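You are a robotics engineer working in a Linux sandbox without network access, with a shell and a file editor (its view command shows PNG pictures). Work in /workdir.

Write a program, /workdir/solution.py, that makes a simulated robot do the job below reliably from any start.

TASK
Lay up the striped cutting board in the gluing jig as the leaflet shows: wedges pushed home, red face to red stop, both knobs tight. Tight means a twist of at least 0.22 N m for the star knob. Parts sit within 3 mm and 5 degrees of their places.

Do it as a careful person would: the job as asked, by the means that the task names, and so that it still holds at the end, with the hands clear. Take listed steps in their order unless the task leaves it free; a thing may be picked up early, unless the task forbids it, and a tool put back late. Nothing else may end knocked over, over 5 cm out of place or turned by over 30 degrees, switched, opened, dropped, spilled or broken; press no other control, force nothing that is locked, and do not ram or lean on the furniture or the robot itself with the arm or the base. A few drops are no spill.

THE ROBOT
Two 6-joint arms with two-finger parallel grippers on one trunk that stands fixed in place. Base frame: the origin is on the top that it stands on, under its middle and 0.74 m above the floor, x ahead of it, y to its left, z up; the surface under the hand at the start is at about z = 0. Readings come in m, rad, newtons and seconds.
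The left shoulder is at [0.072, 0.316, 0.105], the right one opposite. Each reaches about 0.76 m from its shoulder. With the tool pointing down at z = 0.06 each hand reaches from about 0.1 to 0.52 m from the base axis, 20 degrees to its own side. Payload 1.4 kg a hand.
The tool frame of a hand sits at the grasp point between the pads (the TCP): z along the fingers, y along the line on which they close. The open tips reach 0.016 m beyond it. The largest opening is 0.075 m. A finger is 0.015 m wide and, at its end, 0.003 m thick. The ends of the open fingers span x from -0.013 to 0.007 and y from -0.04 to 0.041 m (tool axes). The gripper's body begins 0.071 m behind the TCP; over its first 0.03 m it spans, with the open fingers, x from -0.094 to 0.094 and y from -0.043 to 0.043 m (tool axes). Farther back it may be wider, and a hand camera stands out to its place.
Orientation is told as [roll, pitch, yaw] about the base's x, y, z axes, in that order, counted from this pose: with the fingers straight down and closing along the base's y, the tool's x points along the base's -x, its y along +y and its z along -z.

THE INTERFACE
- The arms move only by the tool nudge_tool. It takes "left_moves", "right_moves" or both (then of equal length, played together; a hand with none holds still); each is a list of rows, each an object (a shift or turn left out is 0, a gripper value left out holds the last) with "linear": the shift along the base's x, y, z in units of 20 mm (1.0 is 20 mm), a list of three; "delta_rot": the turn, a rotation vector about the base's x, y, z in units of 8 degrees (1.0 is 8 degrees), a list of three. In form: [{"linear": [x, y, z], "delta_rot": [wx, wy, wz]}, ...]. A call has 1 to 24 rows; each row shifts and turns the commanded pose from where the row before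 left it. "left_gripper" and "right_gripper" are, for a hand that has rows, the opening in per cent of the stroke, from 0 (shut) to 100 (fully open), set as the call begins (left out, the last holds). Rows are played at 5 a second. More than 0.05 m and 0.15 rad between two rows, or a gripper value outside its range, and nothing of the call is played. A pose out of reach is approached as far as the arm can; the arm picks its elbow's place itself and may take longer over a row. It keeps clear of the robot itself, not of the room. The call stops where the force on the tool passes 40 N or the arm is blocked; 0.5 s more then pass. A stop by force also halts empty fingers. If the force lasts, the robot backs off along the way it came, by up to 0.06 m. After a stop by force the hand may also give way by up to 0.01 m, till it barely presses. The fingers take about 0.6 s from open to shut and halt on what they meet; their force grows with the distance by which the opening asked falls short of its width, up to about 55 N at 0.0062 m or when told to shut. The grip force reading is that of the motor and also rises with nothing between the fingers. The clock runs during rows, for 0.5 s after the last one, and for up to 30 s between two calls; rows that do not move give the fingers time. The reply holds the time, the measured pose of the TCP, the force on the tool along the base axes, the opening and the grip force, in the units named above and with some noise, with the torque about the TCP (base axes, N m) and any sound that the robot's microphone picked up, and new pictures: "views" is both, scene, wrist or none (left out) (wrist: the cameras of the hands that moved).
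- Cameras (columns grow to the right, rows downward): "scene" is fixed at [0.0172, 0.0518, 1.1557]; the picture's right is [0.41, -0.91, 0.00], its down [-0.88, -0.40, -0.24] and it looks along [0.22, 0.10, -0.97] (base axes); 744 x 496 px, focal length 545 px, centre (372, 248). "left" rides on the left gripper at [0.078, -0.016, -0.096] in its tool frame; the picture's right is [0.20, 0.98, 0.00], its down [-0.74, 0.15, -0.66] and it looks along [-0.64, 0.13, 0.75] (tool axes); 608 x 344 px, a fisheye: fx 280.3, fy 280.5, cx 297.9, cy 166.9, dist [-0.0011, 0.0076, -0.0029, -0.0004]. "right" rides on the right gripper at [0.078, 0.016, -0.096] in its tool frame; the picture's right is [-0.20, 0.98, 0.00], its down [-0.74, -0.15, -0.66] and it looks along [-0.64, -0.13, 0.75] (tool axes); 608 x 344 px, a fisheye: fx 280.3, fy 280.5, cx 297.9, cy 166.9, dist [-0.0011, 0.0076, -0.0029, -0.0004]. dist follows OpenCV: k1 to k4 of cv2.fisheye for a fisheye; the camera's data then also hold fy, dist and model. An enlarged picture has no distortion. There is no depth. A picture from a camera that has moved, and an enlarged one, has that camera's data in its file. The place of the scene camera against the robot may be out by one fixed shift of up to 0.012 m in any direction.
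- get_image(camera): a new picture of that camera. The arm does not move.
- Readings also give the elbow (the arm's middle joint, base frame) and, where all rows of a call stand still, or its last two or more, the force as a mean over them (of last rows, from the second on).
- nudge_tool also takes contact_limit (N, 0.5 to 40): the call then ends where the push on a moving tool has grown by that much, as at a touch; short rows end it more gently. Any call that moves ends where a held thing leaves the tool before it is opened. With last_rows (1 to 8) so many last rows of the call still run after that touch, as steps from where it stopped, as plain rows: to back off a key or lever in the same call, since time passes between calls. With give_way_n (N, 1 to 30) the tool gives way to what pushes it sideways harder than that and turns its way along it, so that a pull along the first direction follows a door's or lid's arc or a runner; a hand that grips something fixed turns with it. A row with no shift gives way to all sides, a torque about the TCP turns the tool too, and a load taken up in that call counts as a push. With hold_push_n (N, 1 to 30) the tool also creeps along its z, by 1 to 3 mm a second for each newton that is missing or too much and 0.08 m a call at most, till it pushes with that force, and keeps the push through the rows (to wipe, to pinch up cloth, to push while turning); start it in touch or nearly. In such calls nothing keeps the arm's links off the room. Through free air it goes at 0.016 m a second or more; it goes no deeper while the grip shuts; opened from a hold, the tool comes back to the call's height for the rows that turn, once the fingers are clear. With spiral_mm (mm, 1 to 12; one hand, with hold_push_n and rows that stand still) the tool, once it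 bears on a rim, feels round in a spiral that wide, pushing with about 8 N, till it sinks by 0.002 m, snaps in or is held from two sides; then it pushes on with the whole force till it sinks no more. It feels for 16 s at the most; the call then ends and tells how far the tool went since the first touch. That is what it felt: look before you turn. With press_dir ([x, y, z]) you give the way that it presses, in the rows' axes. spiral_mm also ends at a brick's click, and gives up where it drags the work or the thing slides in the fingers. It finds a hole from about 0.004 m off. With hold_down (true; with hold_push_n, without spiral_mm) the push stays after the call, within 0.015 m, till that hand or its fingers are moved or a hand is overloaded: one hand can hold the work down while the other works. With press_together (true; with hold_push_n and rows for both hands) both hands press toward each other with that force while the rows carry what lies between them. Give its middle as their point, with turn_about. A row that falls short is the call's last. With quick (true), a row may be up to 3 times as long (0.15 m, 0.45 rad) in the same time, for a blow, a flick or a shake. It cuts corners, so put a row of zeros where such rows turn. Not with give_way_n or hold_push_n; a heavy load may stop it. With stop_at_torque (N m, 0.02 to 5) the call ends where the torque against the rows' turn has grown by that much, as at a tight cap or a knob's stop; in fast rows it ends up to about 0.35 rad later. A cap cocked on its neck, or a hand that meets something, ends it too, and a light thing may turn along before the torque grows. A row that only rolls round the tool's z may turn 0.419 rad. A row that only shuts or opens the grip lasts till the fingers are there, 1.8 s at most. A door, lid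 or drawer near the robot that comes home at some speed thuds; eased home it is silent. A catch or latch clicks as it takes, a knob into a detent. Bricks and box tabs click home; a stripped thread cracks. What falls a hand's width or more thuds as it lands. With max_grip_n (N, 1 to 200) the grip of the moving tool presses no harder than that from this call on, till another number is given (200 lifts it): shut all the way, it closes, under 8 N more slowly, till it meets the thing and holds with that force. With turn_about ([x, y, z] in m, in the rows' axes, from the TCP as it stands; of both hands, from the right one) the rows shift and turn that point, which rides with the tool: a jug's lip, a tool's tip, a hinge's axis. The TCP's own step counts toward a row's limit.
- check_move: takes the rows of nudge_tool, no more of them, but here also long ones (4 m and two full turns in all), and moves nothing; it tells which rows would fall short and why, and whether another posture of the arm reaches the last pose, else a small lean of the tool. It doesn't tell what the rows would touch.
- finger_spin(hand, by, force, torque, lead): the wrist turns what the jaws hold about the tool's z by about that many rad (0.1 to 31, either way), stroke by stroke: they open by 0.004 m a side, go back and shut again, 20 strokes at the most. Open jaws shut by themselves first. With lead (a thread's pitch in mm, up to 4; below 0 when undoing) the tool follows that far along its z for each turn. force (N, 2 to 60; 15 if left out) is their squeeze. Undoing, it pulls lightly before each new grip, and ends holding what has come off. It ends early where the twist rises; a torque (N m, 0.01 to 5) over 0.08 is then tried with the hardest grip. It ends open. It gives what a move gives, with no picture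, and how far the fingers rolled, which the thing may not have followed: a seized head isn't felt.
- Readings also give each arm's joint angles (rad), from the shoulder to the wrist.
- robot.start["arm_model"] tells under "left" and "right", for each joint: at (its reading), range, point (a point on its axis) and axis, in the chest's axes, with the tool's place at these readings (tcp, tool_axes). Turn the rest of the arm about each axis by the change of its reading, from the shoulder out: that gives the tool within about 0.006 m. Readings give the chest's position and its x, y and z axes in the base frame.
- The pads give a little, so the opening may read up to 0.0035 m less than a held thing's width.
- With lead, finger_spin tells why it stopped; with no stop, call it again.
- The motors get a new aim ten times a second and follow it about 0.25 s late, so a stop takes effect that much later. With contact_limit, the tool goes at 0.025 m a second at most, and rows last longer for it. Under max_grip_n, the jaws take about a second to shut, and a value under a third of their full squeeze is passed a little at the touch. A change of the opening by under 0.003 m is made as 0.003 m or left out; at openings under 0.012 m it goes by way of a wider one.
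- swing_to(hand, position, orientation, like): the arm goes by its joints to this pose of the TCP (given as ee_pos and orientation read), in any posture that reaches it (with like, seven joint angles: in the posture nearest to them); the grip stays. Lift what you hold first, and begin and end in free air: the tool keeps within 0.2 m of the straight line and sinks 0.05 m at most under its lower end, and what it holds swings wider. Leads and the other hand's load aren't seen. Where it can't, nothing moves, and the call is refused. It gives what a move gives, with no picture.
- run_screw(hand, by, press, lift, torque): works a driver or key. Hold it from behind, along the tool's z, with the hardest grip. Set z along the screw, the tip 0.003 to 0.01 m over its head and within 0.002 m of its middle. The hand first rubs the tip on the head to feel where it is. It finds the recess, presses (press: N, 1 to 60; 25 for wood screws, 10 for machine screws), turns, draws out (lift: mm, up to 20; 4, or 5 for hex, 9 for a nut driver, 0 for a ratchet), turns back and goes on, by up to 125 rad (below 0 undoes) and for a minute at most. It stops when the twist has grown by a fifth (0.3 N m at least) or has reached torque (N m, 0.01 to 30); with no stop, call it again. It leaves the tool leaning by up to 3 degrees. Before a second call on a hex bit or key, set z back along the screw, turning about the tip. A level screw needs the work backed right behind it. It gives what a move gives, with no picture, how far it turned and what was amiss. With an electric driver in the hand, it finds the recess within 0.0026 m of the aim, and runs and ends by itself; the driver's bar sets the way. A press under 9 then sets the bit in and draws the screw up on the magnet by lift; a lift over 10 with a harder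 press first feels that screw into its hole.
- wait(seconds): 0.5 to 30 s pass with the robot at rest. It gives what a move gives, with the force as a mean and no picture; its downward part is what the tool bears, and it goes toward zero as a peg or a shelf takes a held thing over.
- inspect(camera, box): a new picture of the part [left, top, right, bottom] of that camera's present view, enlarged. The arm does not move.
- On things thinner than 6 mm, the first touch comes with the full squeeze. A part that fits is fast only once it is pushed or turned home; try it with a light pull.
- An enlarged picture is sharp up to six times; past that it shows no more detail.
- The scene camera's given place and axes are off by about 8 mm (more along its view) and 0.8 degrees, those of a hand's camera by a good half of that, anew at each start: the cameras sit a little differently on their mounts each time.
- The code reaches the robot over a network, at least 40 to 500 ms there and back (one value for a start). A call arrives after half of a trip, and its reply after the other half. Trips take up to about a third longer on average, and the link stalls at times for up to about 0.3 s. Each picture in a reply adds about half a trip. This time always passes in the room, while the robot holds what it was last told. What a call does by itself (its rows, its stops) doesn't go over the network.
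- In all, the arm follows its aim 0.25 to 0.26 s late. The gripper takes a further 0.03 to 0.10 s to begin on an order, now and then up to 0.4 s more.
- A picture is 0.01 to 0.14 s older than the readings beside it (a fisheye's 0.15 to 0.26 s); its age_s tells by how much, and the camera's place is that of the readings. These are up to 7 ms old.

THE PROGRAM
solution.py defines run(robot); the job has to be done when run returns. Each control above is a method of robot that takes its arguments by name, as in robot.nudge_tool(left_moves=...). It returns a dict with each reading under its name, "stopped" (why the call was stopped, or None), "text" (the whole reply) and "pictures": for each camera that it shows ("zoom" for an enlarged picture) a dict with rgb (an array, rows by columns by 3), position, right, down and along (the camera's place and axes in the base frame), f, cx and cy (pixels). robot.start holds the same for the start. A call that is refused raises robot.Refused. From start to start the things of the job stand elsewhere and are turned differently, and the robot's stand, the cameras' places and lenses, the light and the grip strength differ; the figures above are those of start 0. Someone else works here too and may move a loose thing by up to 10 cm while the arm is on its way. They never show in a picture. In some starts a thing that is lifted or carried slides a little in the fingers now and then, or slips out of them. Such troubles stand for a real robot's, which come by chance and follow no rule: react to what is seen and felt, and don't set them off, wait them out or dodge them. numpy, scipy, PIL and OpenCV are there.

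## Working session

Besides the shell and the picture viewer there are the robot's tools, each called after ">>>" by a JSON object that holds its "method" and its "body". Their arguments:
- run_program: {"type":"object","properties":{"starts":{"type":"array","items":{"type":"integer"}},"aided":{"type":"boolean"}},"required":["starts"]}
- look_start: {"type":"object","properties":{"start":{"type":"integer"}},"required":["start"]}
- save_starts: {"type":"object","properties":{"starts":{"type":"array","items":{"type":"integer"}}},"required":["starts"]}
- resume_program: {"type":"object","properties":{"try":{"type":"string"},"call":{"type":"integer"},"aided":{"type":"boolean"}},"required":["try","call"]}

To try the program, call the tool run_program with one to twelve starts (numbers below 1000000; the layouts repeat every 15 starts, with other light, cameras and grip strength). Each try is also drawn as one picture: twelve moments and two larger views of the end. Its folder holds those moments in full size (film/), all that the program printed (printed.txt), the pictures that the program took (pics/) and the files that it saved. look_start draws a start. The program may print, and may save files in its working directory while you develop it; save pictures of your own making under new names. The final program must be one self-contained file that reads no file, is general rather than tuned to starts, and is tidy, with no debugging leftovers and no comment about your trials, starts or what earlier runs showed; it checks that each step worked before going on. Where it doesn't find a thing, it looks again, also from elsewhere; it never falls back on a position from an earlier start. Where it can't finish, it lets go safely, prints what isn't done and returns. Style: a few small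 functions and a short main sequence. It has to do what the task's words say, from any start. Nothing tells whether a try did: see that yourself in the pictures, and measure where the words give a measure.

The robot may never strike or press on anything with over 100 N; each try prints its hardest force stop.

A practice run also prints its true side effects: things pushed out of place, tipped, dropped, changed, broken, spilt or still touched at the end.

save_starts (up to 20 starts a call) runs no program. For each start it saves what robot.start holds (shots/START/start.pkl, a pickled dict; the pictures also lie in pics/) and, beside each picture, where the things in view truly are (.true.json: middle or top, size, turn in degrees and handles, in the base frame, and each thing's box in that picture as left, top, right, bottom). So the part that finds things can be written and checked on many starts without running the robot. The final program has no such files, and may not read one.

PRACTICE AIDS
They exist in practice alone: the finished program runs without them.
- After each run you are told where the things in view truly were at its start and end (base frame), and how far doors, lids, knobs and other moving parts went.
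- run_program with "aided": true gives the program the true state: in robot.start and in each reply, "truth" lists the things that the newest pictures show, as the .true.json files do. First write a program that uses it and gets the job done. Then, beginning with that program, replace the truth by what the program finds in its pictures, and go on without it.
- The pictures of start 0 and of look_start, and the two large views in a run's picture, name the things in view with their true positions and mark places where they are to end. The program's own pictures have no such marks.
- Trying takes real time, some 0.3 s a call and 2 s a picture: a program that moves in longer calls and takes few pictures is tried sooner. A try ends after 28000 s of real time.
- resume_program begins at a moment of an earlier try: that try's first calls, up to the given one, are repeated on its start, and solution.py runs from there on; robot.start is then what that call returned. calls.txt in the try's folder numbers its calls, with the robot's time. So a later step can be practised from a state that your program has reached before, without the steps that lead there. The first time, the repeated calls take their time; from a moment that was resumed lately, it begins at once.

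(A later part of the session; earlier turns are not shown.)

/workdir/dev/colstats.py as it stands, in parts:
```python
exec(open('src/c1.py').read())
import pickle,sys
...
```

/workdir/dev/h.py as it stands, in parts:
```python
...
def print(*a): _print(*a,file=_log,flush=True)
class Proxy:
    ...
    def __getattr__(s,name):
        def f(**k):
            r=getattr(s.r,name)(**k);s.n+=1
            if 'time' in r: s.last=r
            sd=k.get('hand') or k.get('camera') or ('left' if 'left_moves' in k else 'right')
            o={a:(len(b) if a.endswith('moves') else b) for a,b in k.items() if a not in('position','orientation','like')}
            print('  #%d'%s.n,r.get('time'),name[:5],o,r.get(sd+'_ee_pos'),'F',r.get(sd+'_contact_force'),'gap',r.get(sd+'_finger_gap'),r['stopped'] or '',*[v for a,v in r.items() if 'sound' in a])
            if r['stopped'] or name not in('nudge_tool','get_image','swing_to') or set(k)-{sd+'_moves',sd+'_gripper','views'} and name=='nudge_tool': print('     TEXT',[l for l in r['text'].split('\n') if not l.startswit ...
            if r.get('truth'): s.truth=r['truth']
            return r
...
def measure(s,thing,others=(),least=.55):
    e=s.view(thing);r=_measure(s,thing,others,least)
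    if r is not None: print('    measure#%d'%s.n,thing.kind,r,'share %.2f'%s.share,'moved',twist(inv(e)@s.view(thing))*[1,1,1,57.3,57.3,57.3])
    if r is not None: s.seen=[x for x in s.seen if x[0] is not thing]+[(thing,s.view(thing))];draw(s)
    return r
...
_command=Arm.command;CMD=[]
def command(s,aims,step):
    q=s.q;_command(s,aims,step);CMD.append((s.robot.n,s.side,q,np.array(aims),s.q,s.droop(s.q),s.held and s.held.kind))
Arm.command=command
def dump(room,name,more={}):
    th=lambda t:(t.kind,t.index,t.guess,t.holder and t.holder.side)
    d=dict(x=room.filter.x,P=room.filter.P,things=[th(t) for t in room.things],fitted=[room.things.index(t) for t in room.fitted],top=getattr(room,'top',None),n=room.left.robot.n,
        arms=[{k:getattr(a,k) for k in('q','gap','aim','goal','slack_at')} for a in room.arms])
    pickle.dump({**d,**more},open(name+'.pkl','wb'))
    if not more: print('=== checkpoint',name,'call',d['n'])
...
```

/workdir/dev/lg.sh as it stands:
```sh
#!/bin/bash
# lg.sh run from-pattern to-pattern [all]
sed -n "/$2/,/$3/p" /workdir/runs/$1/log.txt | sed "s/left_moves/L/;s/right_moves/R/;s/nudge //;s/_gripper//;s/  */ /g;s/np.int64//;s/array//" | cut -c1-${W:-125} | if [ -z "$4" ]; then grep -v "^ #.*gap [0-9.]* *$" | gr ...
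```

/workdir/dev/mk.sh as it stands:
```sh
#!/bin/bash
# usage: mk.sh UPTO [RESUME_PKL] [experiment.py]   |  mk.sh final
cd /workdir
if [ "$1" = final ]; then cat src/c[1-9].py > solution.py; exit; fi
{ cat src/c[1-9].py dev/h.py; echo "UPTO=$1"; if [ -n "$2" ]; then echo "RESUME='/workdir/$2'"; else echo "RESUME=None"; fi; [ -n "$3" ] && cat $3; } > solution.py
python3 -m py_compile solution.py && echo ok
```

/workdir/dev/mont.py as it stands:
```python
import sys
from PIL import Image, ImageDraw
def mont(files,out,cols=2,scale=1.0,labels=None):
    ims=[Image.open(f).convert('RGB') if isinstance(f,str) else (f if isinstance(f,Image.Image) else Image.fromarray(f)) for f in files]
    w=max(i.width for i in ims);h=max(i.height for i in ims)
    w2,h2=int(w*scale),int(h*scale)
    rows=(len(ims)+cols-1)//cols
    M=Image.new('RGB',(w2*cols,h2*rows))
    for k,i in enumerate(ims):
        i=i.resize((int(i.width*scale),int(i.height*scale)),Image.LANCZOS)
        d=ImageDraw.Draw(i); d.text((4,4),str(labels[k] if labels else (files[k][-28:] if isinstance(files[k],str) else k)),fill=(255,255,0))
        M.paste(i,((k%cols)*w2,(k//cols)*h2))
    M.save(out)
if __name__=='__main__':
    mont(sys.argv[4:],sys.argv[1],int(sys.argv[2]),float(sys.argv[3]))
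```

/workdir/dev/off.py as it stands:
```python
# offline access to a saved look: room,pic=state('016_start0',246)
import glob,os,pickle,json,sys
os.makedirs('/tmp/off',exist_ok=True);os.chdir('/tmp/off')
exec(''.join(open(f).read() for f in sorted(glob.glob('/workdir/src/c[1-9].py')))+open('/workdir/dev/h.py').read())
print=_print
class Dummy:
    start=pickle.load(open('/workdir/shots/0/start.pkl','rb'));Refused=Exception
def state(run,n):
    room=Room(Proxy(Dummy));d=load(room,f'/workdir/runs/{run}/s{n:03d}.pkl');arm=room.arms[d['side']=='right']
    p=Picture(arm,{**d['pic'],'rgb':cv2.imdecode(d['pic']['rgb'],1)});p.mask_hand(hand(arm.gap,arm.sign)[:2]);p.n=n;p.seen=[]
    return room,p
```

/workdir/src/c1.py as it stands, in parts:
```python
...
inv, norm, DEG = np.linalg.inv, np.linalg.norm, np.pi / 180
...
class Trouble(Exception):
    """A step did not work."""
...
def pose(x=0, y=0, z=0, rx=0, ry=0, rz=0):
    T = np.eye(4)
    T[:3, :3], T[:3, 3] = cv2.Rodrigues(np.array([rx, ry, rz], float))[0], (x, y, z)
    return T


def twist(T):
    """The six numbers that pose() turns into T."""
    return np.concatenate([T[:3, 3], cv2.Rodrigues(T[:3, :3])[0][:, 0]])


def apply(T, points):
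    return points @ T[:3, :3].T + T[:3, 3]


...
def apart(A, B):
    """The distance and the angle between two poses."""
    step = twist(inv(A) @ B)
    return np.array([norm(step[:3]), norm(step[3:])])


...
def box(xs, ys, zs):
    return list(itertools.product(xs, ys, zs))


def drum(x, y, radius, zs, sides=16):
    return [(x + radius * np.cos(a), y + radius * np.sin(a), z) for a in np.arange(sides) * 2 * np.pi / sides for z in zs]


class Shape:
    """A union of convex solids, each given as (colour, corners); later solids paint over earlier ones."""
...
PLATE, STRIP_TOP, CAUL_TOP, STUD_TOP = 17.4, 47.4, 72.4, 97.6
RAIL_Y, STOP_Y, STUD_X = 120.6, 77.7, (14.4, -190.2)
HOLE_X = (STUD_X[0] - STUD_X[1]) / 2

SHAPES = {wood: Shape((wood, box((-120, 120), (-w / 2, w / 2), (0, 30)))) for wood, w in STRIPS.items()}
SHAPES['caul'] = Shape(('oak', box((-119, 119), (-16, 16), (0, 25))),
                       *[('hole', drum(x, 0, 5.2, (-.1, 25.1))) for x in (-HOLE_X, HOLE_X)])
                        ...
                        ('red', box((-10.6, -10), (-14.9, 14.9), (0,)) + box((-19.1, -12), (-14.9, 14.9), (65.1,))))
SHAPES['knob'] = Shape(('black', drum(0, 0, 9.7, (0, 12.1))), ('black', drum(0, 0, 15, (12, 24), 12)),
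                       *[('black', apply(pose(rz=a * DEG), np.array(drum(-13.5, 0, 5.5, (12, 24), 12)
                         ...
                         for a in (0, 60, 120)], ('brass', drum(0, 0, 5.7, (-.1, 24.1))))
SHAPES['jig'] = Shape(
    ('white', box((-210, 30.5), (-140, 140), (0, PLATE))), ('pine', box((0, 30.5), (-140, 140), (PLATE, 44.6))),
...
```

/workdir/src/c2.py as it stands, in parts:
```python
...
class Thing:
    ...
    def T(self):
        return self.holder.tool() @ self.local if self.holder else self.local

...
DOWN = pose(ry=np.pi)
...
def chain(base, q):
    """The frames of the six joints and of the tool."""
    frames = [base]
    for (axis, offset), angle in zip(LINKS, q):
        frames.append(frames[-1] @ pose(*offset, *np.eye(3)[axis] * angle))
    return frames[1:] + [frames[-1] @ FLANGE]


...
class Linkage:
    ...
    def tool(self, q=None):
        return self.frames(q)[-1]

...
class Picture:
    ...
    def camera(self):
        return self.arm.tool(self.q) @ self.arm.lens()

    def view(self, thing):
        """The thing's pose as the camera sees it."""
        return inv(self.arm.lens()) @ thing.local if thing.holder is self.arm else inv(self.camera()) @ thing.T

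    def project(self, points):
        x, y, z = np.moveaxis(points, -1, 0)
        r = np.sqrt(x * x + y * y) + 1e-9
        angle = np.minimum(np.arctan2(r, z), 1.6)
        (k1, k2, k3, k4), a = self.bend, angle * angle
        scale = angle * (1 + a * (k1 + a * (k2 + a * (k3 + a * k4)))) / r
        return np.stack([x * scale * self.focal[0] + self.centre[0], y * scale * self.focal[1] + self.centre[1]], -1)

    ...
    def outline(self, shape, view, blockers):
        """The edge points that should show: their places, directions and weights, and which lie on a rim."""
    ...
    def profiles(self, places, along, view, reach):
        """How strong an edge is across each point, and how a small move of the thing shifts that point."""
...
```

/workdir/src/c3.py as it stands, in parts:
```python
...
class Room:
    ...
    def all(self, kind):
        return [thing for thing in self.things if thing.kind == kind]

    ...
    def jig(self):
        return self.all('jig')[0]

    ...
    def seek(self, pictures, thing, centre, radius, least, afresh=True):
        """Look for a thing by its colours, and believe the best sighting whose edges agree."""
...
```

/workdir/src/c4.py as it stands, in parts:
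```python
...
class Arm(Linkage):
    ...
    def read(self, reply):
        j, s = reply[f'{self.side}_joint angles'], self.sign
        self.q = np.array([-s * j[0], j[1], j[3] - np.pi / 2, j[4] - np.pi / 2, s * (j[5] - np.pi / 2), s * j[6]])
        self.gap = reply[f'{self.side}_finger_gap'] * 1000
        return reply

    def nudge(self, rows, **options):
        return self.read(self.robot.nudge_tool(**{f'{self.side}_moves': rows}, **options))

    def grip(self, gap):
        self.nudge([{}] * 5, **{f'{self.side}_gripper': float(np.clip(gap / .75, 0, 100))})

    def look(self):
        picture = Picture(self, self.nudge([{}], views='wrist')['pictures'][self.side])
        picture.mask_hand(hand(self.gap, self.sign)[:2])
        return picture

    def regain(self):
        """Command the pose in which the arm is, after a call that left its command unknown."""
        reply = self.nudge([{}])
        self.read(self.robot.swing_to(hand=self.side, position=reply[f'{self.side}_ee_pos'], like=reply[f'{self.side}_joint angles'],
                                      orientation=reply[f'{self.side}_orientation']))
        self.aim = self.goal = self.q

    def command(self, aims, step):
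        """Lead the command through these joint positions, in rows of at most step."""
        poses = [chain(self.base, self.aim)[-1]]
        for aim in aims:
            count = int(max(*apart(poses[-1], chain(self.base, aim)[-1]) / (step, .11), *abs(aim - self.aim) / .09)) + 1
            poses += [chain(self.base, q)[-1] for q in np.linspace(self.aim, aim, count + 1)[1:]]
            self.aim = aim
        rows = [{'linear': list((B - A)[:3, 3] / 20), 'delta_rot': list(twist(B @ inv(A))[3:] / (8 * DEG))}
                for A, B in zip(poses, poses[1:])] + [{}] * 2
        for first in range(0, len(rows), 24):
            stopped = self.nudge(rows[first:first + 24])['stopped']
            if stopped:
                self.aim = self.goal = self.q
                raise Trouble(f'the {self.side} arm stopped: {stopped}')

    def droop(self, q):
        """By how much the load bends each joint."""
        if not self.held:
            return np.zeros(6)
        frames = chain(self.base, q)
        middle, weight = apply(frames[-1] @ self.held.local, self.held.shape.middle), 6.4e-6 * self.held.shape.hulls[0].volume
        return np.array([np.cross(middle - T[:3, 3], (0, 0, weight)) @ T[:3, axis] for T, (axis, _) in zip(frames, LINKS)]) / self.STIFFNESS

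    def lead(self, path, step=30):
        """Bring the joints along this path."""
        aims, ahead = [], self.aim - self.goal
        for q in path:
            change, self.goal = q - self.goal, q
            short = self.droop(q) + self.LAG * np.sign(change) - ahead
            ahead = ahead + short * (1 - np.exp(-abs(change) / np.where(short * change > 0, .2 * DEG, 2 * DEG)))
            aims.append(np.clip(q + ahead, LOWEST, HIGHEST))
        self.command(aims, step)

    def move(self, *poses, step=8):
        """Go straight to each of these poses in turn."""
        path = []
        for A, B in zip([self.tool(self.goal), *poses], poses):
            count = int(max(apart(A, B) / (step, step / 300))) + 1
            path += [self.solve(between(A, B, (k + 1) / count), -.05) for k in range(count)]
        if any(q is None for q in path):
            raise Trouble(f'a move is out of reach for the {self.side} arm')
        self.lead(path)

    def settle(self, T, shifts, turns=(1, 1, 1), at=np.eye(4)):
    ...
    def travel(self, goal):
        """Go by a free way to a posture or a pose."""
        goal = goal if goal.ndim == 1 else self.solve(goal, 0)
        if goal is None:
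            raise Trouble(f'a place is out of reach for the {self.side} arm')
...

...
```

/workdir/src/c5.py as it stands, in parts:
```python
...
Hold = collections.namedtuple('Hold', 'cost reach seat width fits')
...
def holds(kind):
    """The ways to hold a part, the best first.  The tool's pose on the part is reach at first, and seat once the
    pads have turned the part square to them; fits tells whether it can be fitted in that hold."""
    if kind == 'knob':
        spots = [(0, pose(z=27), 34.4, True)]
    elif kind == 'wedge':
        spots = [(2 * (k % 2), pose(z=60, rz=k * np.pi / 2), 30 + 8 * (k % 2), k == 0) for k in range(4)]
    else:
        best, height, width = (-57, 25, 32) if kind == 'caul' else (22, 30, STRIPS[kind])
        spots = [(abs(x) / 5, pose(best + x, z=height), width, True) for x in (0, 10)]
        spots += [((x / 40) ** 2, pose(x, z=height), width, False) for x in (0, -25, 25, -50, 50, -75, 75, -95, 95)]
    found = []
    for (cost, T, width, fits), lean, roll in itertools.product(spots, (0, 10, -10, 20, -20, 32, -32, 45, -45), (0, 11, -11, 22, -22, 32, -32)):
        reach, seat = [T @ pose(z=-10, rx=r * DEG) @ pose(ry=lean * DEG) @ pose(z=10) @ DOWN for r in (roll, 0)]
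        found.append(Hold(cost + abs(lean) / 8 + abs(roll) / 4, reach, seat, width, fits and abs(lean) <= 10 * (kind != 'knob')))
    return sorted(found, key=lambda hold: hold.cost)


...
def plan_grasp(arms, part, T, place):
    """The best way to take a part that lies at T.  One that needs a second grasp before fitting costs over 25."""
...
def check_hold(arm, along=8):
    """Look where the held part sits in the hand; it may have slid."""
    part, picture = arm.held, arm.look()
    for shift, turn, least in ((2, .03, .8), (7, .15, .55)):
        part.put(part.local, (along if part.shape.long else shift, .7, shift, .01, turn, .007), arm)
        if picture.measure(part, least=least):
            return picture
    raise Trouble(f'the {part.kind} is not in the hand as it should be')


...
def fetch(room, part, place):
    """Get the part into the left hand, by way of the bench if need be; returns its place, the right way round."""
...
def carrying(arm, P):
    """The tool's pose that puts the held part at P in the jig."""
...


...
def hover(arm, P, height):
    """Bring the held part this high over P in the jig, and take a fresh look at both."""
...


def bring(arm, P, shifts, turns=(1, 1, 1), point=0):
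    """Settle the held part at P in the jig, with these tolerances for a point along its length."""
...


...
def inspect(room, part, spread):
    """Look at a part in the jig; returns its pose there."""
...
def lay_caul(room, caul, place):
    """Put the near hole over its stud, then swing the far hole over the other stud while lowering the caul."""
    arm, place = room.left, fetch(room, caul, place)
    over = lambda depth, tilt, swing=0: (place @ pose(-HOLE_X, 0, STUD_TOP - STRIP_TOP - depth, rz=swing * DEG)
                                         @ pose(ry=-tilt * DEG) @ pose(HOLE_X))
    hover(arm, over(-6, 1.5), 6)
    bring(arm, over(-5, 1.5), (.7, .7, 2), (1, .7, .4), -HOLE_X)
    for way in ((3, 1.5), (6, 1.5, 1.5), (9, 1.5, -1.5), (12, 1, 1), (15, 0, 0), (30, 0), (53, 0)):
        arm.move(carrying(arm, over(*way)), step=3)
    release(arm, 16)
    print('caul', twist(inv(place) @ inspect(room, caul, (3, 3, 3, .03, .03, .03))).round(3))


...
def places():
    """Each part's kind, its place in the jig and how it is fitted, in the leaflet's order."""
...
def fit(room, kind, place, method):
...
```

```bash
cd /workdir && python3 - <<'E'
s=open('src/c1.py').read()
s=s.replace("HOLE_X = (STUD_X[0] - STUD_X[1]) / 2","HOLE_X = 101.5").replace("box((-119, 119), (-16, 16), (0, 25))","box((-119.5, 119.5), (-16.15, 16.15), (0, 25))")
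open('src/c1.py','w').write(s)
s=open('src/c5.py').read()
s=s.replace("place @ pose(-HOLE_X, 0, STUD_TOP","place @ pose(-np.ptp(STUD_X) / 2, 0, STUD_TOP")
s=s.replace("if picture.measure(part, least=least):","if picture.measure(part, arm.room.things, least):")
s=s.replace('''        found.append(Hold(cost + abs(lean) / 8 + abs(roll) / 4, reach, seat, width, fits and abs(lean) <= 10 * (kind != 'knob')))''','''        if kind != 'knob' or abs(roll) < 15:
            found.append(Hold(cost + abs(lean) / 8 + abs(roll) / 4, reach, seat, width, fits and abs(lean) <= 10 * (kind != 'knob')))''')
open('src/c5.py','w').write(s)
E
cat > dev/x1.py <<'E'
def tru(a,name='knob'):
    r=a.nudge([{}]*2,views='wrist');print('   TRUE',[{k:v for k,v in t.items() if k not in('name','size')} for t in r['truth'] if name in t['name'] and t['centre'][2]>.05],'F',r['left_contact_force'],r['left_moment'],'q5 %.1f'%(a.q[5]/DEG));return r
def experiment(room):
    arm=room.left;kind,place,_=places()[9]
    knob=min(room.all('knob'), key=lambda part: plan_grasp(room.arms, part, part.T, place).cost)
    place=fetch(room,knob,place)
    top = pose(z=STUD_TOP - place[2, 3]) @ place
    hover(arm, pose(z=5) @ top, 6);dump(room,'k1')
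    bring(arm, pose(z=4) @ top, (.6, .6, 2), (1, 1, 5));tru(arm)
    arm.move(carrying(arm, pose(z=-8) @ top), step=3);tru(arm)
    for by in (2,6,6):
        arm.read(arm.robot.finger_spin(hand='left',by=by,lead=1.25,torque=.3));tru(arm)
E
dev/mk.sh 8 runs/020_start0/c9.pkl dev/x1.py
```

```text
ok
```

>>> {"method": "resume_program", "body": {"try": "020_start0", "call": 440, "aided": true}}

```text
start 0: the program ran to its end; ended at 988 s after 6 calls; force stops 0; side effects: none; picture: runs/021_start0/film.png
truly, at the start (base frame, m): cherry strip middle [0.308, 0.511, 0.015], turned -74.0 degrees; maple strip middle [0.231, -0.075, 0.015], turned 96.0 degrees; walnut strip middle [0.142, 0.052, 0.015], turned -89.0 degrees; padauk strip middle [0.232, 0.544, 0.015], turned -91.0 degrees; maple strip middle [0.521, 0.519, 0.015], turned 179.0 degrees; cherry strip middle [0.188, 0.405, 0.015], turned 88.0 degrees; wedge middle [0.453, -0.183, 0.033], turned -151.0 degrees; wedge middle [0.409, -0.042, 0.033], turned 90.0 degrees; oak caul middle [0.334, -0.06, 0.013], turned 0.0 degrees; star knob middle [0.387, -0.244, 0.012], turned 105.0 degrees; star knob middle [0.495, -0.294, 0.012], turned -11.0 degrees; lid middle [0.637, -0.26, 0.088], turned -90.0 degrees; hand cleaner tub middle [0.637, -0.26, 0.045], turned -90.0 degrees
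truly, at the end (base frame, m): cherry strip middle [0.421, 0.229, 0.033], turned 90.0 degrees; maple strip middle [0.398, 0.231, 0.033], turned 90.0 degrees; walnut strip middle [0.375, 0.229, 0.033], turned -90.0 degrees; padauk strip middle [0.353, 0.23, 0.033], turned 90.0 degrees; maple strip middle [0.337, 0.231, 0.033], turned 90.0 degrees; cherry strip middle [0.314, 0.229, 0.033], turned -90.0 degrees; wedge middle [0.281, 0.305, 0.054], turned -90.0 degrees; wedge middle [0.281, 0.15, 0.051], turned -90.0 degrees; oak caul middle [0.348, 0.23, 0.061], turned 90.0 degrees; star knob middle [0.387, -0.244, 0.012], turned 105.0 degrees; star knob middle [0.495, -0.294, 0.012], turned -11.0 degrees; lid middle [0.637, -0.26, 0.088], turned -90.0 degrees; hand cleaner tub middle [0.637, -0.26, 0.045], turned -90.0 degrees
FAIL Trouble('the knob is gone')
fitted 9 calls 446 cpu 1
```

```bash
cd /workdir && dev/lg.sh 021_start0 "pick" "Traceback" | head -30; ls runs/021_start0/ runs/021_start0/pics | tr '\n' ' '; python3 -c "
import cv2,glob
f=sorted(glob.glob('runs/021_start0/pics/*right.png'))[-1];cv2.imwrite('dev/m1.png',cv2.resize(cv2.imread(f),None,fx=1.6,fy=1.6,interpolation=cv2.INTER_CUBIC))"
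```

```text
 measure#446 tub False share 0.53 moved [-2.65 -1.51 -2.08 0.03 0.32 -0.21]
 seek #446 tub 0.30 [ 635.72 -285.76] -124
 measure#446 knob True share 0.72 moved [ 0.75 3.09 0.86 0.21 -0.23 0.37]
 seek #446 knob 0.49 [ 383.46 -250.38] 74
 measure#446 knob False share 0.49 moved [-0. -0. 0. 0. 0. 0.]
 fail #446 knob 0.00 [ 383.46 -250.38] 74
Traceback (most recent call last):
 File "solution.py", line 1266, in g
 t=time.process_time();print('>',f.__name__,*[x.kind if isinstance(x,Thing) else x.side if isinstance(x,Arm) else '' for x in
 ~^^^^^^^^
 File "solution.py", line 996, in pick
 _, arm, hold, gap, _, T = approach(room, part, place)
 ~~~~~~~~^^^^^^^^^^^^^^^^^^^
 File "solution.py", line 1266, in g
 t=time.process_time();print('>',f.__name__,*[x.kind if isinstance(x,Thing) else x.side if isinstance(x,Arm) else '' for x in
 ~^^^^^^^^
 File "solution.py", line 973, in approach
 raise Trouble(f'the {part.kind} is gone')
<run_path>.Trouble: the knob is gone

=== checkpoint cx call 446
runs/021_start0/: calls.txt cx.pkl film film.png log.txt o446.png pics printed.txt s446.pkl solution.py  runs/021_start0/pics: 497_left.json 497_left.png 503_right.json 503_right.png 
```

View /workdir/dev/m1.png

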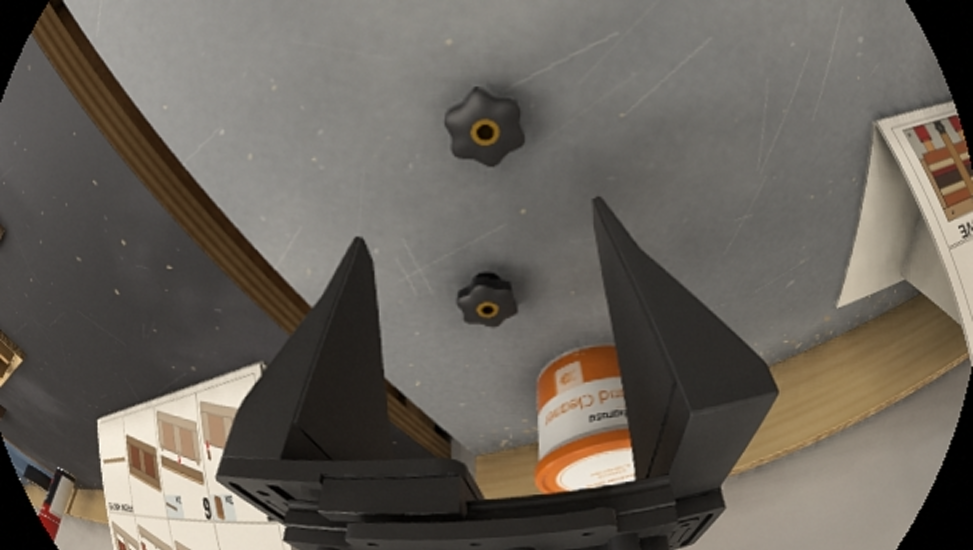

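```bash
cd /workdir && cat > dev/x1.py <<'E'
def experiment(room):
    arm=room.right
    def shot(p,name):
        pic=arm.look();u=pic.project(apply(inv(pic.camera()),np.array(p)));r=arm.robot.inspect(camera=arm.side,box=[int(u[0]-45),int(u[1]-45),int(u[0]+45),int(u[1]+45)])
        z=r['pictures']['zoom'];cv2.imwrite(name+'.png',z['rgb'][...,::-1]);pickle.dump((z,pic.camera(),p,{k:v for k,v in arm.robot.last.items() if k=='pictures'}),open(name+'.pkl','wb'))
    k=room.all('knob')[0];p=k.middle
    shot(p,'z1')
    arm.travel(pose(*p)@pose(-68,0,38)@pose(ry=.35)@DOWN if 0 else pose(*p)@pose(75,-10,45)@DOWN);shot(p,'z2')
    arm.travel(pose(*p)@pose(-45,0,25,ry=-.6)@DOWN);shot(p,'z3')
E
dev/mk.sh 8 runs/021_start0/s446.pkl dev/x1.py
```

```text
ok
```

>>> {"method": "resume_program", "body": {"try": "021_start0", "call": 446}}

```text
start 0: the program ran to its end; ended at 992 s after 5 calls; force stops 0; side effects: none; picture: runs/022_start0/film.png
truly, at the start (base frame, m): cherry strip middle [0.308, 0.511, 0.015], turned -74.0 degrees; maple strip middle [0.231, -0.075, 0.015], turned 96.0 degrees; walnut strip middle [0.142, 0.052, 0.015], turned -89.0 degrees; padauk strip middle [0.232, 0.544, 0.015], turned -91.0 degrees; maple strip middle [0.521, 0.519, 0.015], turned 179.0 degrees; cherry strip middle [0.188, 0.405, 0.015], turned 88.0 degrees; wedge middle [0.453, -0.183, 0.033], turned -151.0 degrees; wedge middle [0.409, -0.042, 0.033], turned 90.0 degrees; oak caul middle [0.334, -0.06, 0.013], turned 0.0 degrees; star knob middle [0.387, -0.244, 0.012], turned 105.0 degrees; star knob middle [0.495, -0.294, 0.012], turned -11.0 degrees; lid middle [0.637, -0.26, 0.088], turned -90.0 degrees; hand cleaner tub middle [0.637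, -0.26, 0.045], turned -90.0 degrees
truly, at the end (base frame, m): cherry strip middle [0.421, 0.229, 0.033], turned 90.0 degrees; maple strip middle [0.398, 0.231, 0.033], turned 90.0 degrees; walnut strip middle [0.375, 0.229, 0.033], turned -90.0 degrees; padauk strip middle [0.353, 0.23, 0.033], turned 90.0 degrees; maple strip middle [0.337, 0.231, 0.033], turned 90.0 degrees; cherry strip middle [0.314, 0.229, 0.033], turned -90.0 degrees; wedge middle [0.281, 0.305, 0.054], turned -90.0 degrees; wedge middle [0.281, 0.15, 0.051], turned -90.0 degrees; oak caul middle [0.348, 0.23, 0.061], turned 90.0 degrees; star knob middle [0.387, -0.244, 0.012], turned 105.0 degrees; star knob middle [0.495, -0.294, 0.012], turned -11.0 degrees; hand cleaner tub middle [0.637, -0.26, 0.045], turned -90.0 degrees; lid middle [0.637, -0.26, 0.088], turned -90.0 degrees
FAIL Refused('-56 is not a number from 0 to 344')
fitted 9 calls 450 cpu 0
```

```bash
cd /workdir && python3 dev/mont.py dev/m1.png 2 1 runs/022_start0/z1.png $(ls runs/022_start0/pics/*right.png | tail -1)
```

```text
(no output)
```

View /workdir/dev/m1.png

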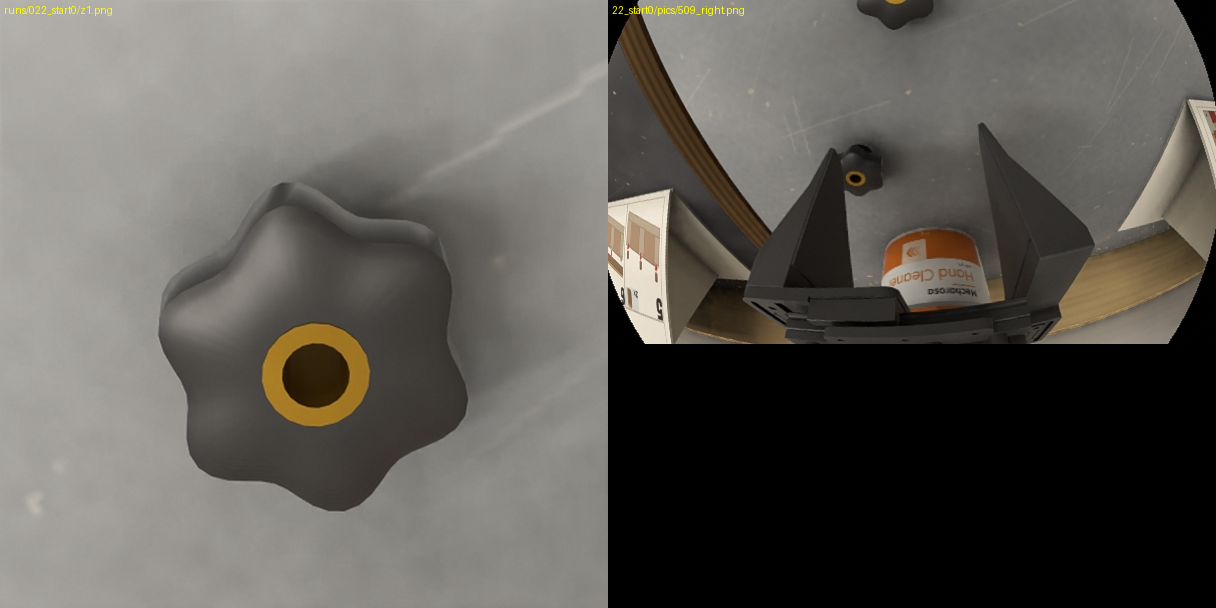

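```bash
cd /workdir && cat > dev/t4.py <<'E'
exec(open('dev/off.py').read())
def mk(p):
    z0,z1,dome,boss,ring,R,A=p
    lobe=lambda turn:[(0,0,z0),(0,0,24)]+[((R+A*np.cos(6*a))*s*np.cos(a+turn),(R+A*np.cos(6*a))*s*np.sin(a+turn),z) for a in np.array([-30,-11,-4,4,11,30])*DEG for s,z in((1,z0),(1,z1),(dome,24))]
    return Shape(('black',drum(0,0,boss,(0,z0+.1))),*[('black',lobe(k*np.pi/3)) for k in range(6)],('brass',drum(0,0,ring,(-.1,24.1))),('hole',drum(0,0,3.9,(-.2,24.2))))
p=np.array([12,20.5,.8,9.7,6.3,17.5,1.5]);SHAPES['knob']=mk(p)
data=[];ims=[]
for run,n,ks in (('021_start0',446,(0,1)),('022_start0',450,(1,)),('020_start0',376,(0,)),('020_start0',356,(0,1)),('020_start0',349,(0,1))):
  if not os.path.exists(f'/workdir/runs/{run}/s{n}.pkl'): print('no',n);continue
  room,pic=state(run,n)
  for k in ks:
    t=room.all('knob')[k]
    if room.seek([pic],t,t.middle,40,.2): data.append((pic,pic.view(t),[]))
sp=np.diag(np.square([2,2,2,.01,.01,.1]))
def ev(p,show=False):
    sh=mk(p);out=[]
    for pic,v,b in data:
        v2,rows,share=pic.fit(sh,v,sp,b);pl,al,w,rim=pic.outline(sh,v2,b);ch,_=pic.profiles(pl,al,v2,3);out.append((ch[:,6]/(ch.max(1)+.02))[rim].mean())
        if show:
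            c=pic.project(apply(v2,sh.middle)).astype(int);im=cv2.resize(cv2.getRectSubPix(pic.rgb,(64,64),tuple(map(float,c))),None,fx=4,fy=4,interpolation=cv2.INTER_CUBIC).clip(0,255).astype(np.uint8)
            for u in pic.project(apply(v2,pl)): cv2.circle(im,tuple(((u-c+32)*4).astype(int).tolist()),1,(0,255,0))
            ims.append(im[...,::-1])
    return np.array(out)
print(ev(p))
for it in range(1):
  for i,st in ((0,.8),(1,.8),(2,.05),(3,.5),(5,.15)):
    c=[p+np.eye(7)[i]*st*k for k in range(-3,4)];sc=[ev(x).mean() for x in c];p=c[int(np.argmax(sc))];print(p,np.array(sc)*100)
print(ev(p,1));cv2.imwrite('/workdir/dev/m1.png',np.hstack(ims[:5]))
E
OMP_NUM_THREADS=1 python3 dev/t4.py
```

```text
     seek #446 knob 0.29 [ 383.88 -248.95] -25
    measure#446 knob True share 0.72 moved [-1.7  -0.35  2.46  0.18 -0.49  9.12]
     seek #446 knob 0.34 [ 490.5  -296.71] -161
    measure#446 knob True share 0.70 moved [  1.92  -0.75   0.09  -0.     0.03 -10.78]
     seek #450 knob 0.32 [ 534.91 -337.47] 144
     fail #450 knob 0.00 [ 536.3  -335.32] 144
     seek #450 knob 0.31 [ 483.31 -308.41] 149
    measure#450 knob False share 0.28 moved [ 0. -0.  0.  0.  0.  0.]
     fail #450 knob 0.00 [ 483.31 -308.41] 149
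     seek #356 knob 0.37 [ 383.83 -251.68] -51
    measure#356 knob True share 0.74 moved [ -0.62  -0.17   0.44   0.04  -0.02 -15.51]
     seek #356 knob 0.51 [ 492.46 -303.85] 62
    measure#356 knob True share 0.87 moved [ 1.17  1.25  0.45 -0.04 -0.03 -9.55]
     seek #349 knob 0.44 [ 382.38 -252.42] -79
    measure#349 knob True share 0.80 moved [-0.81  0.37  1.02  0.09 -0.06  5.99]
     seek #349 knob 0.52 [ 490.54 -302.17] 57
    measure#349 knob True share 0.91 moved [ 1.38  1.37  0.1   0.03 -0.04 -6.62]
[0.78 0.72 0.69 0.74 0.74 0.76]
[13.6 20.5  0.8  9.7  6.3 17.5  1.5] [67.29 67.7  70.53 73.55 75.98 76.01 73.29]
[13.6 22.1  0.8  9.7  6.3 17.5  1.5] [68.92 71.62 73.46 76.08 78.64 80.24 79.42]
[13.6  22.1   0.85  9.7   6.3  17.5   1.5 ] [80.28 79.87 79.93 80.19 80.57 80.   78.66]
[13.6  22.1   0.85  9.7   6.3  17.5   1.5 ] [75.86 77.82 79.64 80.52 79.97 78.64 76.87]
[13.6  22.1   0.85  9.7   6.3  17.95  1.5 ] [76.28 78.   79.55 80.59 81.26 81.43 81.65]
[0.79 0.81 0.82 0.8  0.87 0.82]
```

View /workdir/dev/m1.png

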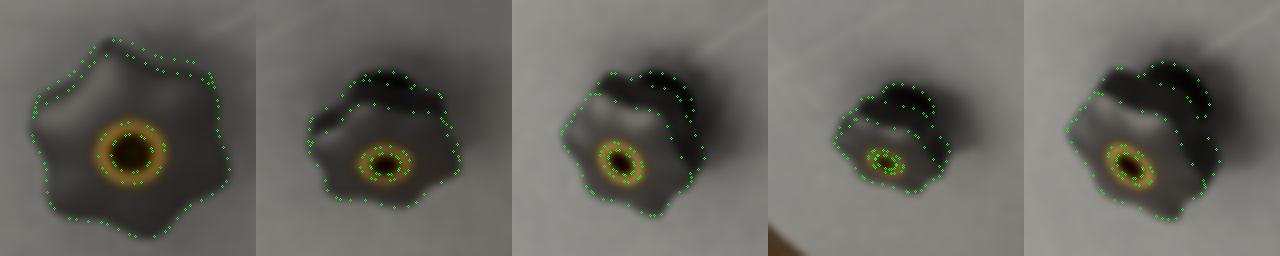

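```bash
cd /workdir && python3 - <<'E'
s=open('src/c1.py').read()
old=s[s.index("SHAPES['knob'] ="):s.index("SHAPES['jig'] =")]
new='''LOBE = np.array([(0, 0, 13.6), (0, 0, 24)] + [(r * s * np.cos(a * DEG), side * r * s * np.sin(a * DEG), z) for side in (1, -1)
                                              for a, r in ((4, 19.1), (11, 18.3), (30, 16.2)) for s, z in ((1, 13.6), (1, 22), (.85, 24))])
SHAPES['knob'] = Shape(('black', drum(0, 0, 9.7, (0, 13.7))), *[('black', apply(pose(rz=k * np.pi / 3), LOBE)) for k in range(6)],
                       ('brass', drum(0, 0, 6.6, (-.1, 24.1))), ('bore', drum(0, 0, 3.8, (-.2, 24.2))))
'''
open('src/c1.py','w').write(s.replace(old,new))
s=open('src/c5.py').read()
s=s.replace("spots = [(0, pose(z=27), 34.4, True)]","spots = [(0, pose(z=24), 34.4, True)]")
open('src/c5.py','w').write(s)
E
cat > dev/x1.py <<'E'
def tru(a,name='knob'):
    r=a.nudge([{}]*2,views='wrist');print('   TRUE',[{k:v for k,v in t.items() if k not in('name','size')} for t in r['truth'] if name in t['name'] and t['centre'][2]>.05],'F',r['left_contact_force'],r['left_moment'],'q5 %.1f'%(a.q[5]/DEG));return r
def experiment(room):
    arm=room.left;kind,place,_=places()[9]
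    knob=min(room.all('knob'), key=lambda part: plan_grasp(room.arms, part, part.T, place).cost)
    place=fetch(room,knob,place)
    top = pose(z=STUD_TOP - place[2, 3]) @ place
    hover(arm, pose(z=5) @ top, 6);dump(room,'k1')
    bring(arm, pose(z=4) @ top, (.6, .6, 2), (1, 1, 5));tru(arm)
    arm.move(carrying(arm, pose(z=-8) @ top), step=3);tru(arm)
    for by in (2,6,6):
        arm.read(arm.robot.finger_spin(hand='left',by=by,lead=1.25,torque=.3));tru(arm)
E
dev/mk.sh 8 runs/020_start0/c9.pkl dev/x1.py
```

```text
ok
```

>>> {"method": "resume_program", "body": {"try": "020_start0", "call": 440, "aided": true}}

```text
start 0: the program ran to its end; ended at 1184 s after 59 calls; force stops 0; side effects: none; picture: runs/023_start0/film.png
truly, at the start (base frame, m): cherry strip middle [0.308, 0.511, 0.015], turned -74.0 degrees; maple strip middle [0.231, -0.075, 0.015], turned 96.0 degrees; walnut strip middle [0.142, 0.052, 0.015], turned -89.0 degrees; padauk strip middle [0.232, 0.544, 0.015], turned -91.0 degrees; maple strip middle [0.521, 0.519, 0.015], turned 179.0 degrees; cherry strip middle [0.188, 0.405, 0.015], turned 88.0 degrees; wedge middle [0.453, -0.183, 0.033], turned -151.0 degrees; wedge middle [0.409, -0.042, 0.033], turned 90.0 degrees; oak caul middle [0.334, -0.06, 0.013], turned 0.0 degrees; star knob middle [0.387, -0.244, 0.012], turned 105.0 degrees; star knob middle [0.495, -0.294, 0.012], turned -11.0 degrees; lid middle [0.637, -0.26, 0.088], turned -90.0 degrees; hand cleaner tub middle [0.637, -0.26, 0.045], turned -90.0 degrees
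truly, at the end (base frame, m): cherry strip middle [0.421, 0.229, 0.033], turned 90.0 degrees; maple strip middle [0.398, 0.231, 0.033], turned 90.0 degrees; walnut strip middle [0.375, 0.229, 0.033], turned -90.0 degrees; padauk strip middle [0.353, 0.23, 0.033], turned 90.0 degrees; maple strip middle [0.337, 0.231, 0.033], turned 90.0 degrees; cherry strip middle [0.314, 0.229, 0.033], turned -90.0 degrees; wedge middle [0.281, 0.305, 0.054], turned -90.0 degrees; wedge middle [0.281, 0.15, 0.051], turned -90.0 degrees; oak caul middle [0.347, 0.23, 0.061], turned 89.0 degrees; star knob middle [0.247, 0.23, 0.09], turned -65.0 degrees; star knob middle [0.495, -0.294, 0.012], turned -11.0 degrees; narrow rail middle [0.172, -0.691, 0.01], turned -89.0 degrees; leaflet middle [0.594, 0.2, 0.133], turned -95.0 degrees; wide rail middle [0.172, -0.774, 0.01], turned -91.0 degrees; narrow rail middle [0.172, -0.862, 0.01], turned -88.0 degrees
fitted 9 calls 499 cpu 5
```

```bash
cd /workdir && W=330 dev/lg.sh 023_start0 "pick" "thing jig" | grep -v "measure#[0-9]* \(maple\|cherry\|walnut\|padauk\|tub\|caul\|wedge\)"; grep " finge" runs/023_start0/log.txt | cut -c1-200; python3 dev/mont.py dev/m1.png 2 1 $(ls runs/023_start0/o4*.png | tail -2) $(ls runs/023_start0/pics/*left.png | tail -4 | sed -n '1p;4p')
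```

```text
 seek #446 tub 0.29 [ 637.74 -265.63] -136
 measure#446 knob True share 0.95 moved [ 0.52 3.15 2.11 0.21 -0.32 0.32]
 seek #446 knob 0.59 [ 382.73 -248.26] 1
 measure#446 knob True share 0.84 moved [ -0.36 -1.02 0.46 -0.01 -0.02 -15.62]
 measure#448 knob False share 0.34 moved [ 0. -0. -0. 0. 0. 0.]
 seek #448 knob 0.58 [ 482.76 -297.17] 112
 measure#448 knob True share 0.84 moved [-4.13 -0.34 0.14 -0.02 0.03 -0.04]
< approach cpu 1.0 ('cost 26.2', 'right', ([ 0., 0., 24., 0., 0., 0.]), np.float64(62.4))
 settled 1 [-0.21 -1.14 -0.07 -0.17 0.41 0.38]
 measure#454 knob True share 0.97 moved [-1.74 -0.12 0.36 0.13 1.43 0.05]
< check_hold cpu 0.1 [ 1.26 0.18 25.69 -0.13 -1.43 -0.05]
> put_down right knob 
 measure#456 knob True share 0.97 moved [-0.08 0.08 0.19 0.01 -0.22 0.1 ]
< check_hold cpu 0.1 [ 1.43 0.1 25.49 -0.15 -1.21 -0.14]
 measure#456 knob True share 0.89 moved [-0.19 -0.66 -0.08 -0.02 0.03 -0.06]
 measure#466 jig True share 0.88 moved [-0.57 1.01 0.46 0.26 -0.05 0.07]
 measure#466 knob True share 0.97 moved [ 1.26 0.92 1.11 -0.18 -0.03 0.19]
 seek #466 knob 0.57 [ 355.31 -104.94] -98
 measure#466 knob True share 0.82 moved [ 0.85 -0.18 0.27 -0.07 -0.05 -8.58]
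 measure#468 jig True share 0.87 moved [ 0.16 0.71 0.74 0.13 -0.04 0.01]
 measure#468 knob True share 1.00 moved [ 0.6 0.58 0.07 -0.03 0.02 0.12]
 measure#468 knob True share 0.71 moved [-0.07 0.38 0.37 -0.08 -0.12 0.52]
< approach cpu 1.1 ('cost 0.9', 'left', ([ 0., 0., 24., 0., 0., 0.]), np.float64(62.4))
 settled 1 [-2.34 -0.85 1.29 -0.34 -0.12 0.24]
 measure#474 knob True share 0.90 moved [-2.67 0.14 4.06 0.05 1.15 -0.47]
< check_hold cpu 0.1 [ 4.11 -0.08 18.04 -0.05 -1.15 0.46]
 measure#478 knob True share 0.84 moved [-0.86 0. 0.41 0.12 2.02 -0.32]
< check_hold cpu 0.1 [ 4.34 -0.02 17.8 -0.18 -3.17 0.77]
 measure#478 jig True share 0.87 moved [ 1.31 0.91 1.87 -0.06 -0.28 0.15]
=== checkpoint k1 call 478
 settled 12 [ 0.9 -0.82 1.67 -0.21 -0.36 0.34]
 TRUE [{'centre': [0.25, 0.23, 0.114], 'yaw': -2.0, 'tilt': 1, 'foot_top_z': [0.101, 0.126]}] F [2.4, -1.3, 1.0] [-0.01, -0.09, 0.01] q5 18.1
 TRUE [{'centre': [0.248, 0.231, 0.112], 'yaw': -2.0, 'tilt': 2, 'foot_top_z': [0.099, 0.125]}] F [1.3, -0.3, 14.3] [0.06, 0.2, 0.04] q5 18.1
 TEXT ['fingers rolled: 2.007', 'strokes: 2']
 TRUE [{'centre': [0.247, 0.23, 0.092], 'yaw': -118.0, 'tilt': 0, 'foot_top_z': [0.08, 0.104]}] F [0.4, -1.9, 1.3] [-0.06, 0.02, 0.04] q5 -78.3
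 TEXT ['fingers rolled: 6.004', 'strokes: 3']
 TRUE [{'centre': [0.247, 0.23, 0.091], 'yaw': -85.0, 'tilt': 0, 'foot_top_z': [0.079, 0.103]}] F [1.1, -1.5, 1.6] [-0.11, -0.01, 0.02] q5 -68.0
 TEXT ['fingers rolled: 6.004', 'strokes: 3']
 TRUE [{'centre': [0.247, 0.23, 0.09], 'yaw': -65.0, 'tilt': 0, 'foot_top_z': [0.078, 0.102]}] F [2.1, -1.9, 1.3] [-0.03, 0.03, 0.04] q5 -50.7
  #494 1090.9 finge {'hand': 'left', 'by': 2, 'lead': 1.25, 'torque': 0.3} [0.2476, 0.2254, 0.1025] F [0.7, -1.3, 1.5] gap 0.0575 
  #496 1147.7 finge {'hand': 'left', 'by': 6, 'lead': 1.25, 'torque': 0.3} [0.2476, 0.2258, 0.098] F [1.3, -1.3, 0.7] gap 0.075 
  #498 1183.0 finge {'hand': 'left', 'by': 6, 'lead': 1.25, 'torque': 0.3} [0.2496, 0.2273, 0.0986] F [2.3, -2.2, 1.0] gap 0.0556 
```

View /workdir/dev/m1.png

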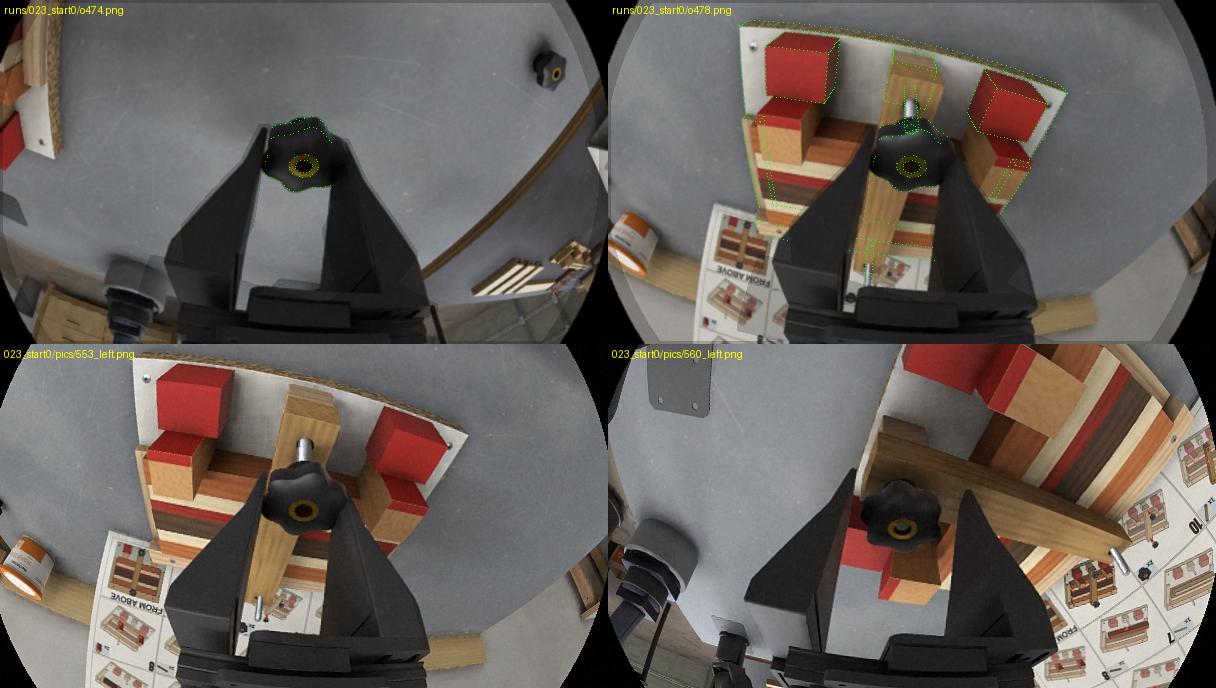

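```bash
cd /workdir && python3 - <<'E'
s=open('src/c4.py').read()
old=s[s.index('    def command(self'):s.index('    def droop(self')]
new='''    def command(self, aims, step, **options):
        """Lead the command through these joint positions, in rows of at most step."""
        poses = [chain(self.base, self.aim)[-1]]
        for aim in aims:
            count = int(max(*apart(poses[-1], chain(self.base, aim)[-1]) / (step, .13), *abs(aim - self.aim) / .11)) + 1
            poses += [chain(self.base, q)[-1] for q in np.linspace(self.aim, aim, count + 1)[1:]]
            self.aim = aim
        rows = [{'linear': list((B - A)[:3, 3] / 20), 'delta_rot': list(twist(B @ inv(A))[3:] / (8 * DEG))}
                for A, B in zip(poses, poses[1:])] + [{}] * 2
        for first in range(0, len(rows), 24):
            stopped = self.nudge(rows[first:first + 24], **options)['stopped']
            if stopped:
                self.aim = self.goal = self.q
                raise Trouble(f'the {self.side} arm stopped: {stopped}')

'''
s=s.replace(old,new)
s=s.replace("def lead(self, path, step=30):","def lead(self, path, step=30, **options):").replace("        self.command(aims, step)\n","        self.command(aims, step, **options)\n")
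s=s.replace("def move(self, *poses, step=8):","def move(self, *poses, step=8, **options):").replace("        self.lead(path)\n","        self.lead(path, **options)\n")
s=s.replace('''    def grip(self, gap):
        self.nudge([{}] * 5, **{f'{self.side}_gripper': float(np.clip(gap / .75, 0, 100))})''','''    def grip(self, gap, force=200):
        self.nudge([{}] * (5 if force > 50 else 8), max_grip_n=force, **{f'{self.side}_gripper': float(np.clip(gap / .75, 0, 100))})''')
open('src/c4.py','w').write(s)
s=open('dev/h.py').read()
s=s.replace('''def command(s,aims,step):
    q=s.q;_command(s,aims,step);''','''def command(s,aims,step,**k):
    q=s.q;_command(s,aims,step,**k);''')
s=s.replace("set(k)-{sd+'_moves',sd+'_gripper','views'}","set(k)-{sd+'_moves',sd+'_gripper','views','max_grip_n'}")
s=s.replace("o={a:(len(b) if a.endswith('moves') else b) for a,b in k.items() if a not in('position','orientation','like')}","o={a:(len(b) if a.endswith('moves') else round(b,2) if isinstance(b,float) else b) for a,b in k.items() if a not in('position','orientation','like') and b!=200}")
open('dev/h.py','w').write(s)
E
cat > dev/x1.py <<'E'
def tru(a,name='knob'):
    r=a.nudge([{}]*2,views='wrist');print('   TRUE',[(t['centre'],t['yaw']) for t in r['truth'] if name in t['name'] and t['centre'][2]>.05],'F',r['left_contact_force'],r['left_moment'],'q5 %.1f defl %.2f gap %.1f'%(a.q[5]/DEG,(a.aim-a.q)[5]/DEG,a.gap),r['left_grasp_force']);return r
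def experiment(room):
    arm=room.left;arm.robot.n=499;arm.regain();knob=arm.held;arm.held=None
    at=lambda turn,z:room.jig.T@pose(STUD_X[1]+.7,0,z,rz=turn*DEG)@pose(z=24)@DOWN
    arm.grip(54);z=77.4
    for k in range(16):
        arm.move(*[at(t,z) for t in ((-60,0,60) if k else (60,))],step=30)
        arm.grip(0,12)
        try:
            arm.move(*[at(t,z) for t in (0,-60)],step=30,stop_at_torque=.15)
        except Trouble as e:
            print(e);tru(arm);break
        print('defl %.2f gap %.1f'%((arm.aim-arm.q)[5]/DEG,arm.gap),arm.robot.last['left_moment'])
        if k%4==0: tru(arm)
        z-=1.25/3;arm.grip(54)
    arm.grip(0);arm.regain();tru(arm);dump(room,'k2')
    for k in range(14):
        arm.move(arm.tool(arm.goal)@pose(rz=2.5*DEG));tru(arm)
E
dev/mk.sh 8 runs/023_start0/k1.pkl dev/x1.py
```

```text
ok
```

>>> {"method": "resume_program", "body": {"try": "023_start0", "call": 499, "aided": true}}

```text
start 0: the program ran to its end; ended at 1518 s after 114 calls; force stops 0; side effects: cb knob0 is still touched; picture: runs/024_start0/film.png
truly, at the start (base frame, m): cherry strip middle [0.308, 0.511, 0.015], turned -74.0 degrees; maple strip middle [0.231, -0.075, 0.015], turned 96.0 degrees; walnut strip middle [0.142, 0.052, 0.015], turned -89.0 degrees; padauk strip middle [0.232, 0.544, 0.015], turned -91.0 degrees; maple strip middle [0.521, 0.519, 0.015], turned 179.0 degrees; cherry strip middle [0.188, 0.405, 0.015], turned 88.0 degrees; wedge middle [0.453, -0.183, 0.033], turned -151.0 degrees; wedge middle [0.409, -0.042, 0.033], turned 90.0 degrees; oak caul middle [0.334, -0.06, 0.013], turned 0.0 degrees; star knob middle [0.387, -0.244, 0.012], turned 105.0 degrees; star knob middle [0.495, -0.294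, 0.012], turned -11.0 degrees; lid middle [0.637, -0.26, 0.088], turned -90.0 degrees; hand cleaner tub middle [0.637, -0.26, 0.045], turned -90.0 degrees
truly, at the end (base frame, m): cherry strip middle [0.421, 0.229, 0.033], turned 90.0 degrees; maple strip middle [0.398, 0.231, 0.033], turned 90.0 degrees; walnut strip middle [0.374, 0.229, 0.033], turned -90.0 degrees; padauk strip middle [0.353, 0.23, 0.033], turned 90.0 degrees; maple strip middle [0.337, 0.231, 0.033], turned 90.0 degrees; cherry strip middle [0.314, 0.229, 0.033], turned -90.0 degrees; wedge middle [0.281, 0.305, 0.054], turned -90.0 degrees; wedge middle [0.281, 0.15, 0.053], turned -90.0 degrees; oak caul middle [0.347, 0.229, 0.061], turned 90.0 degrees; star knob middle [0.247, 0.23, 0.084], turned -92.0 degrees; star knob middle [0.495, -0.294, 0.012], turned -11.0 degrees; narrow rail middle [0.172, -0.691, 0.01], turned -89.0 degrees; leaflet middle [0.594, 0.2, 0.133], turned -95.0 degrees; wide rail middle [0.172, -0.774, 0.01], turned -91.0 degrees; narrow rail middle [0.172, -0.862, 0.01], turned -88.0 degrees
fitted 9 calls 613 cpu 1
```

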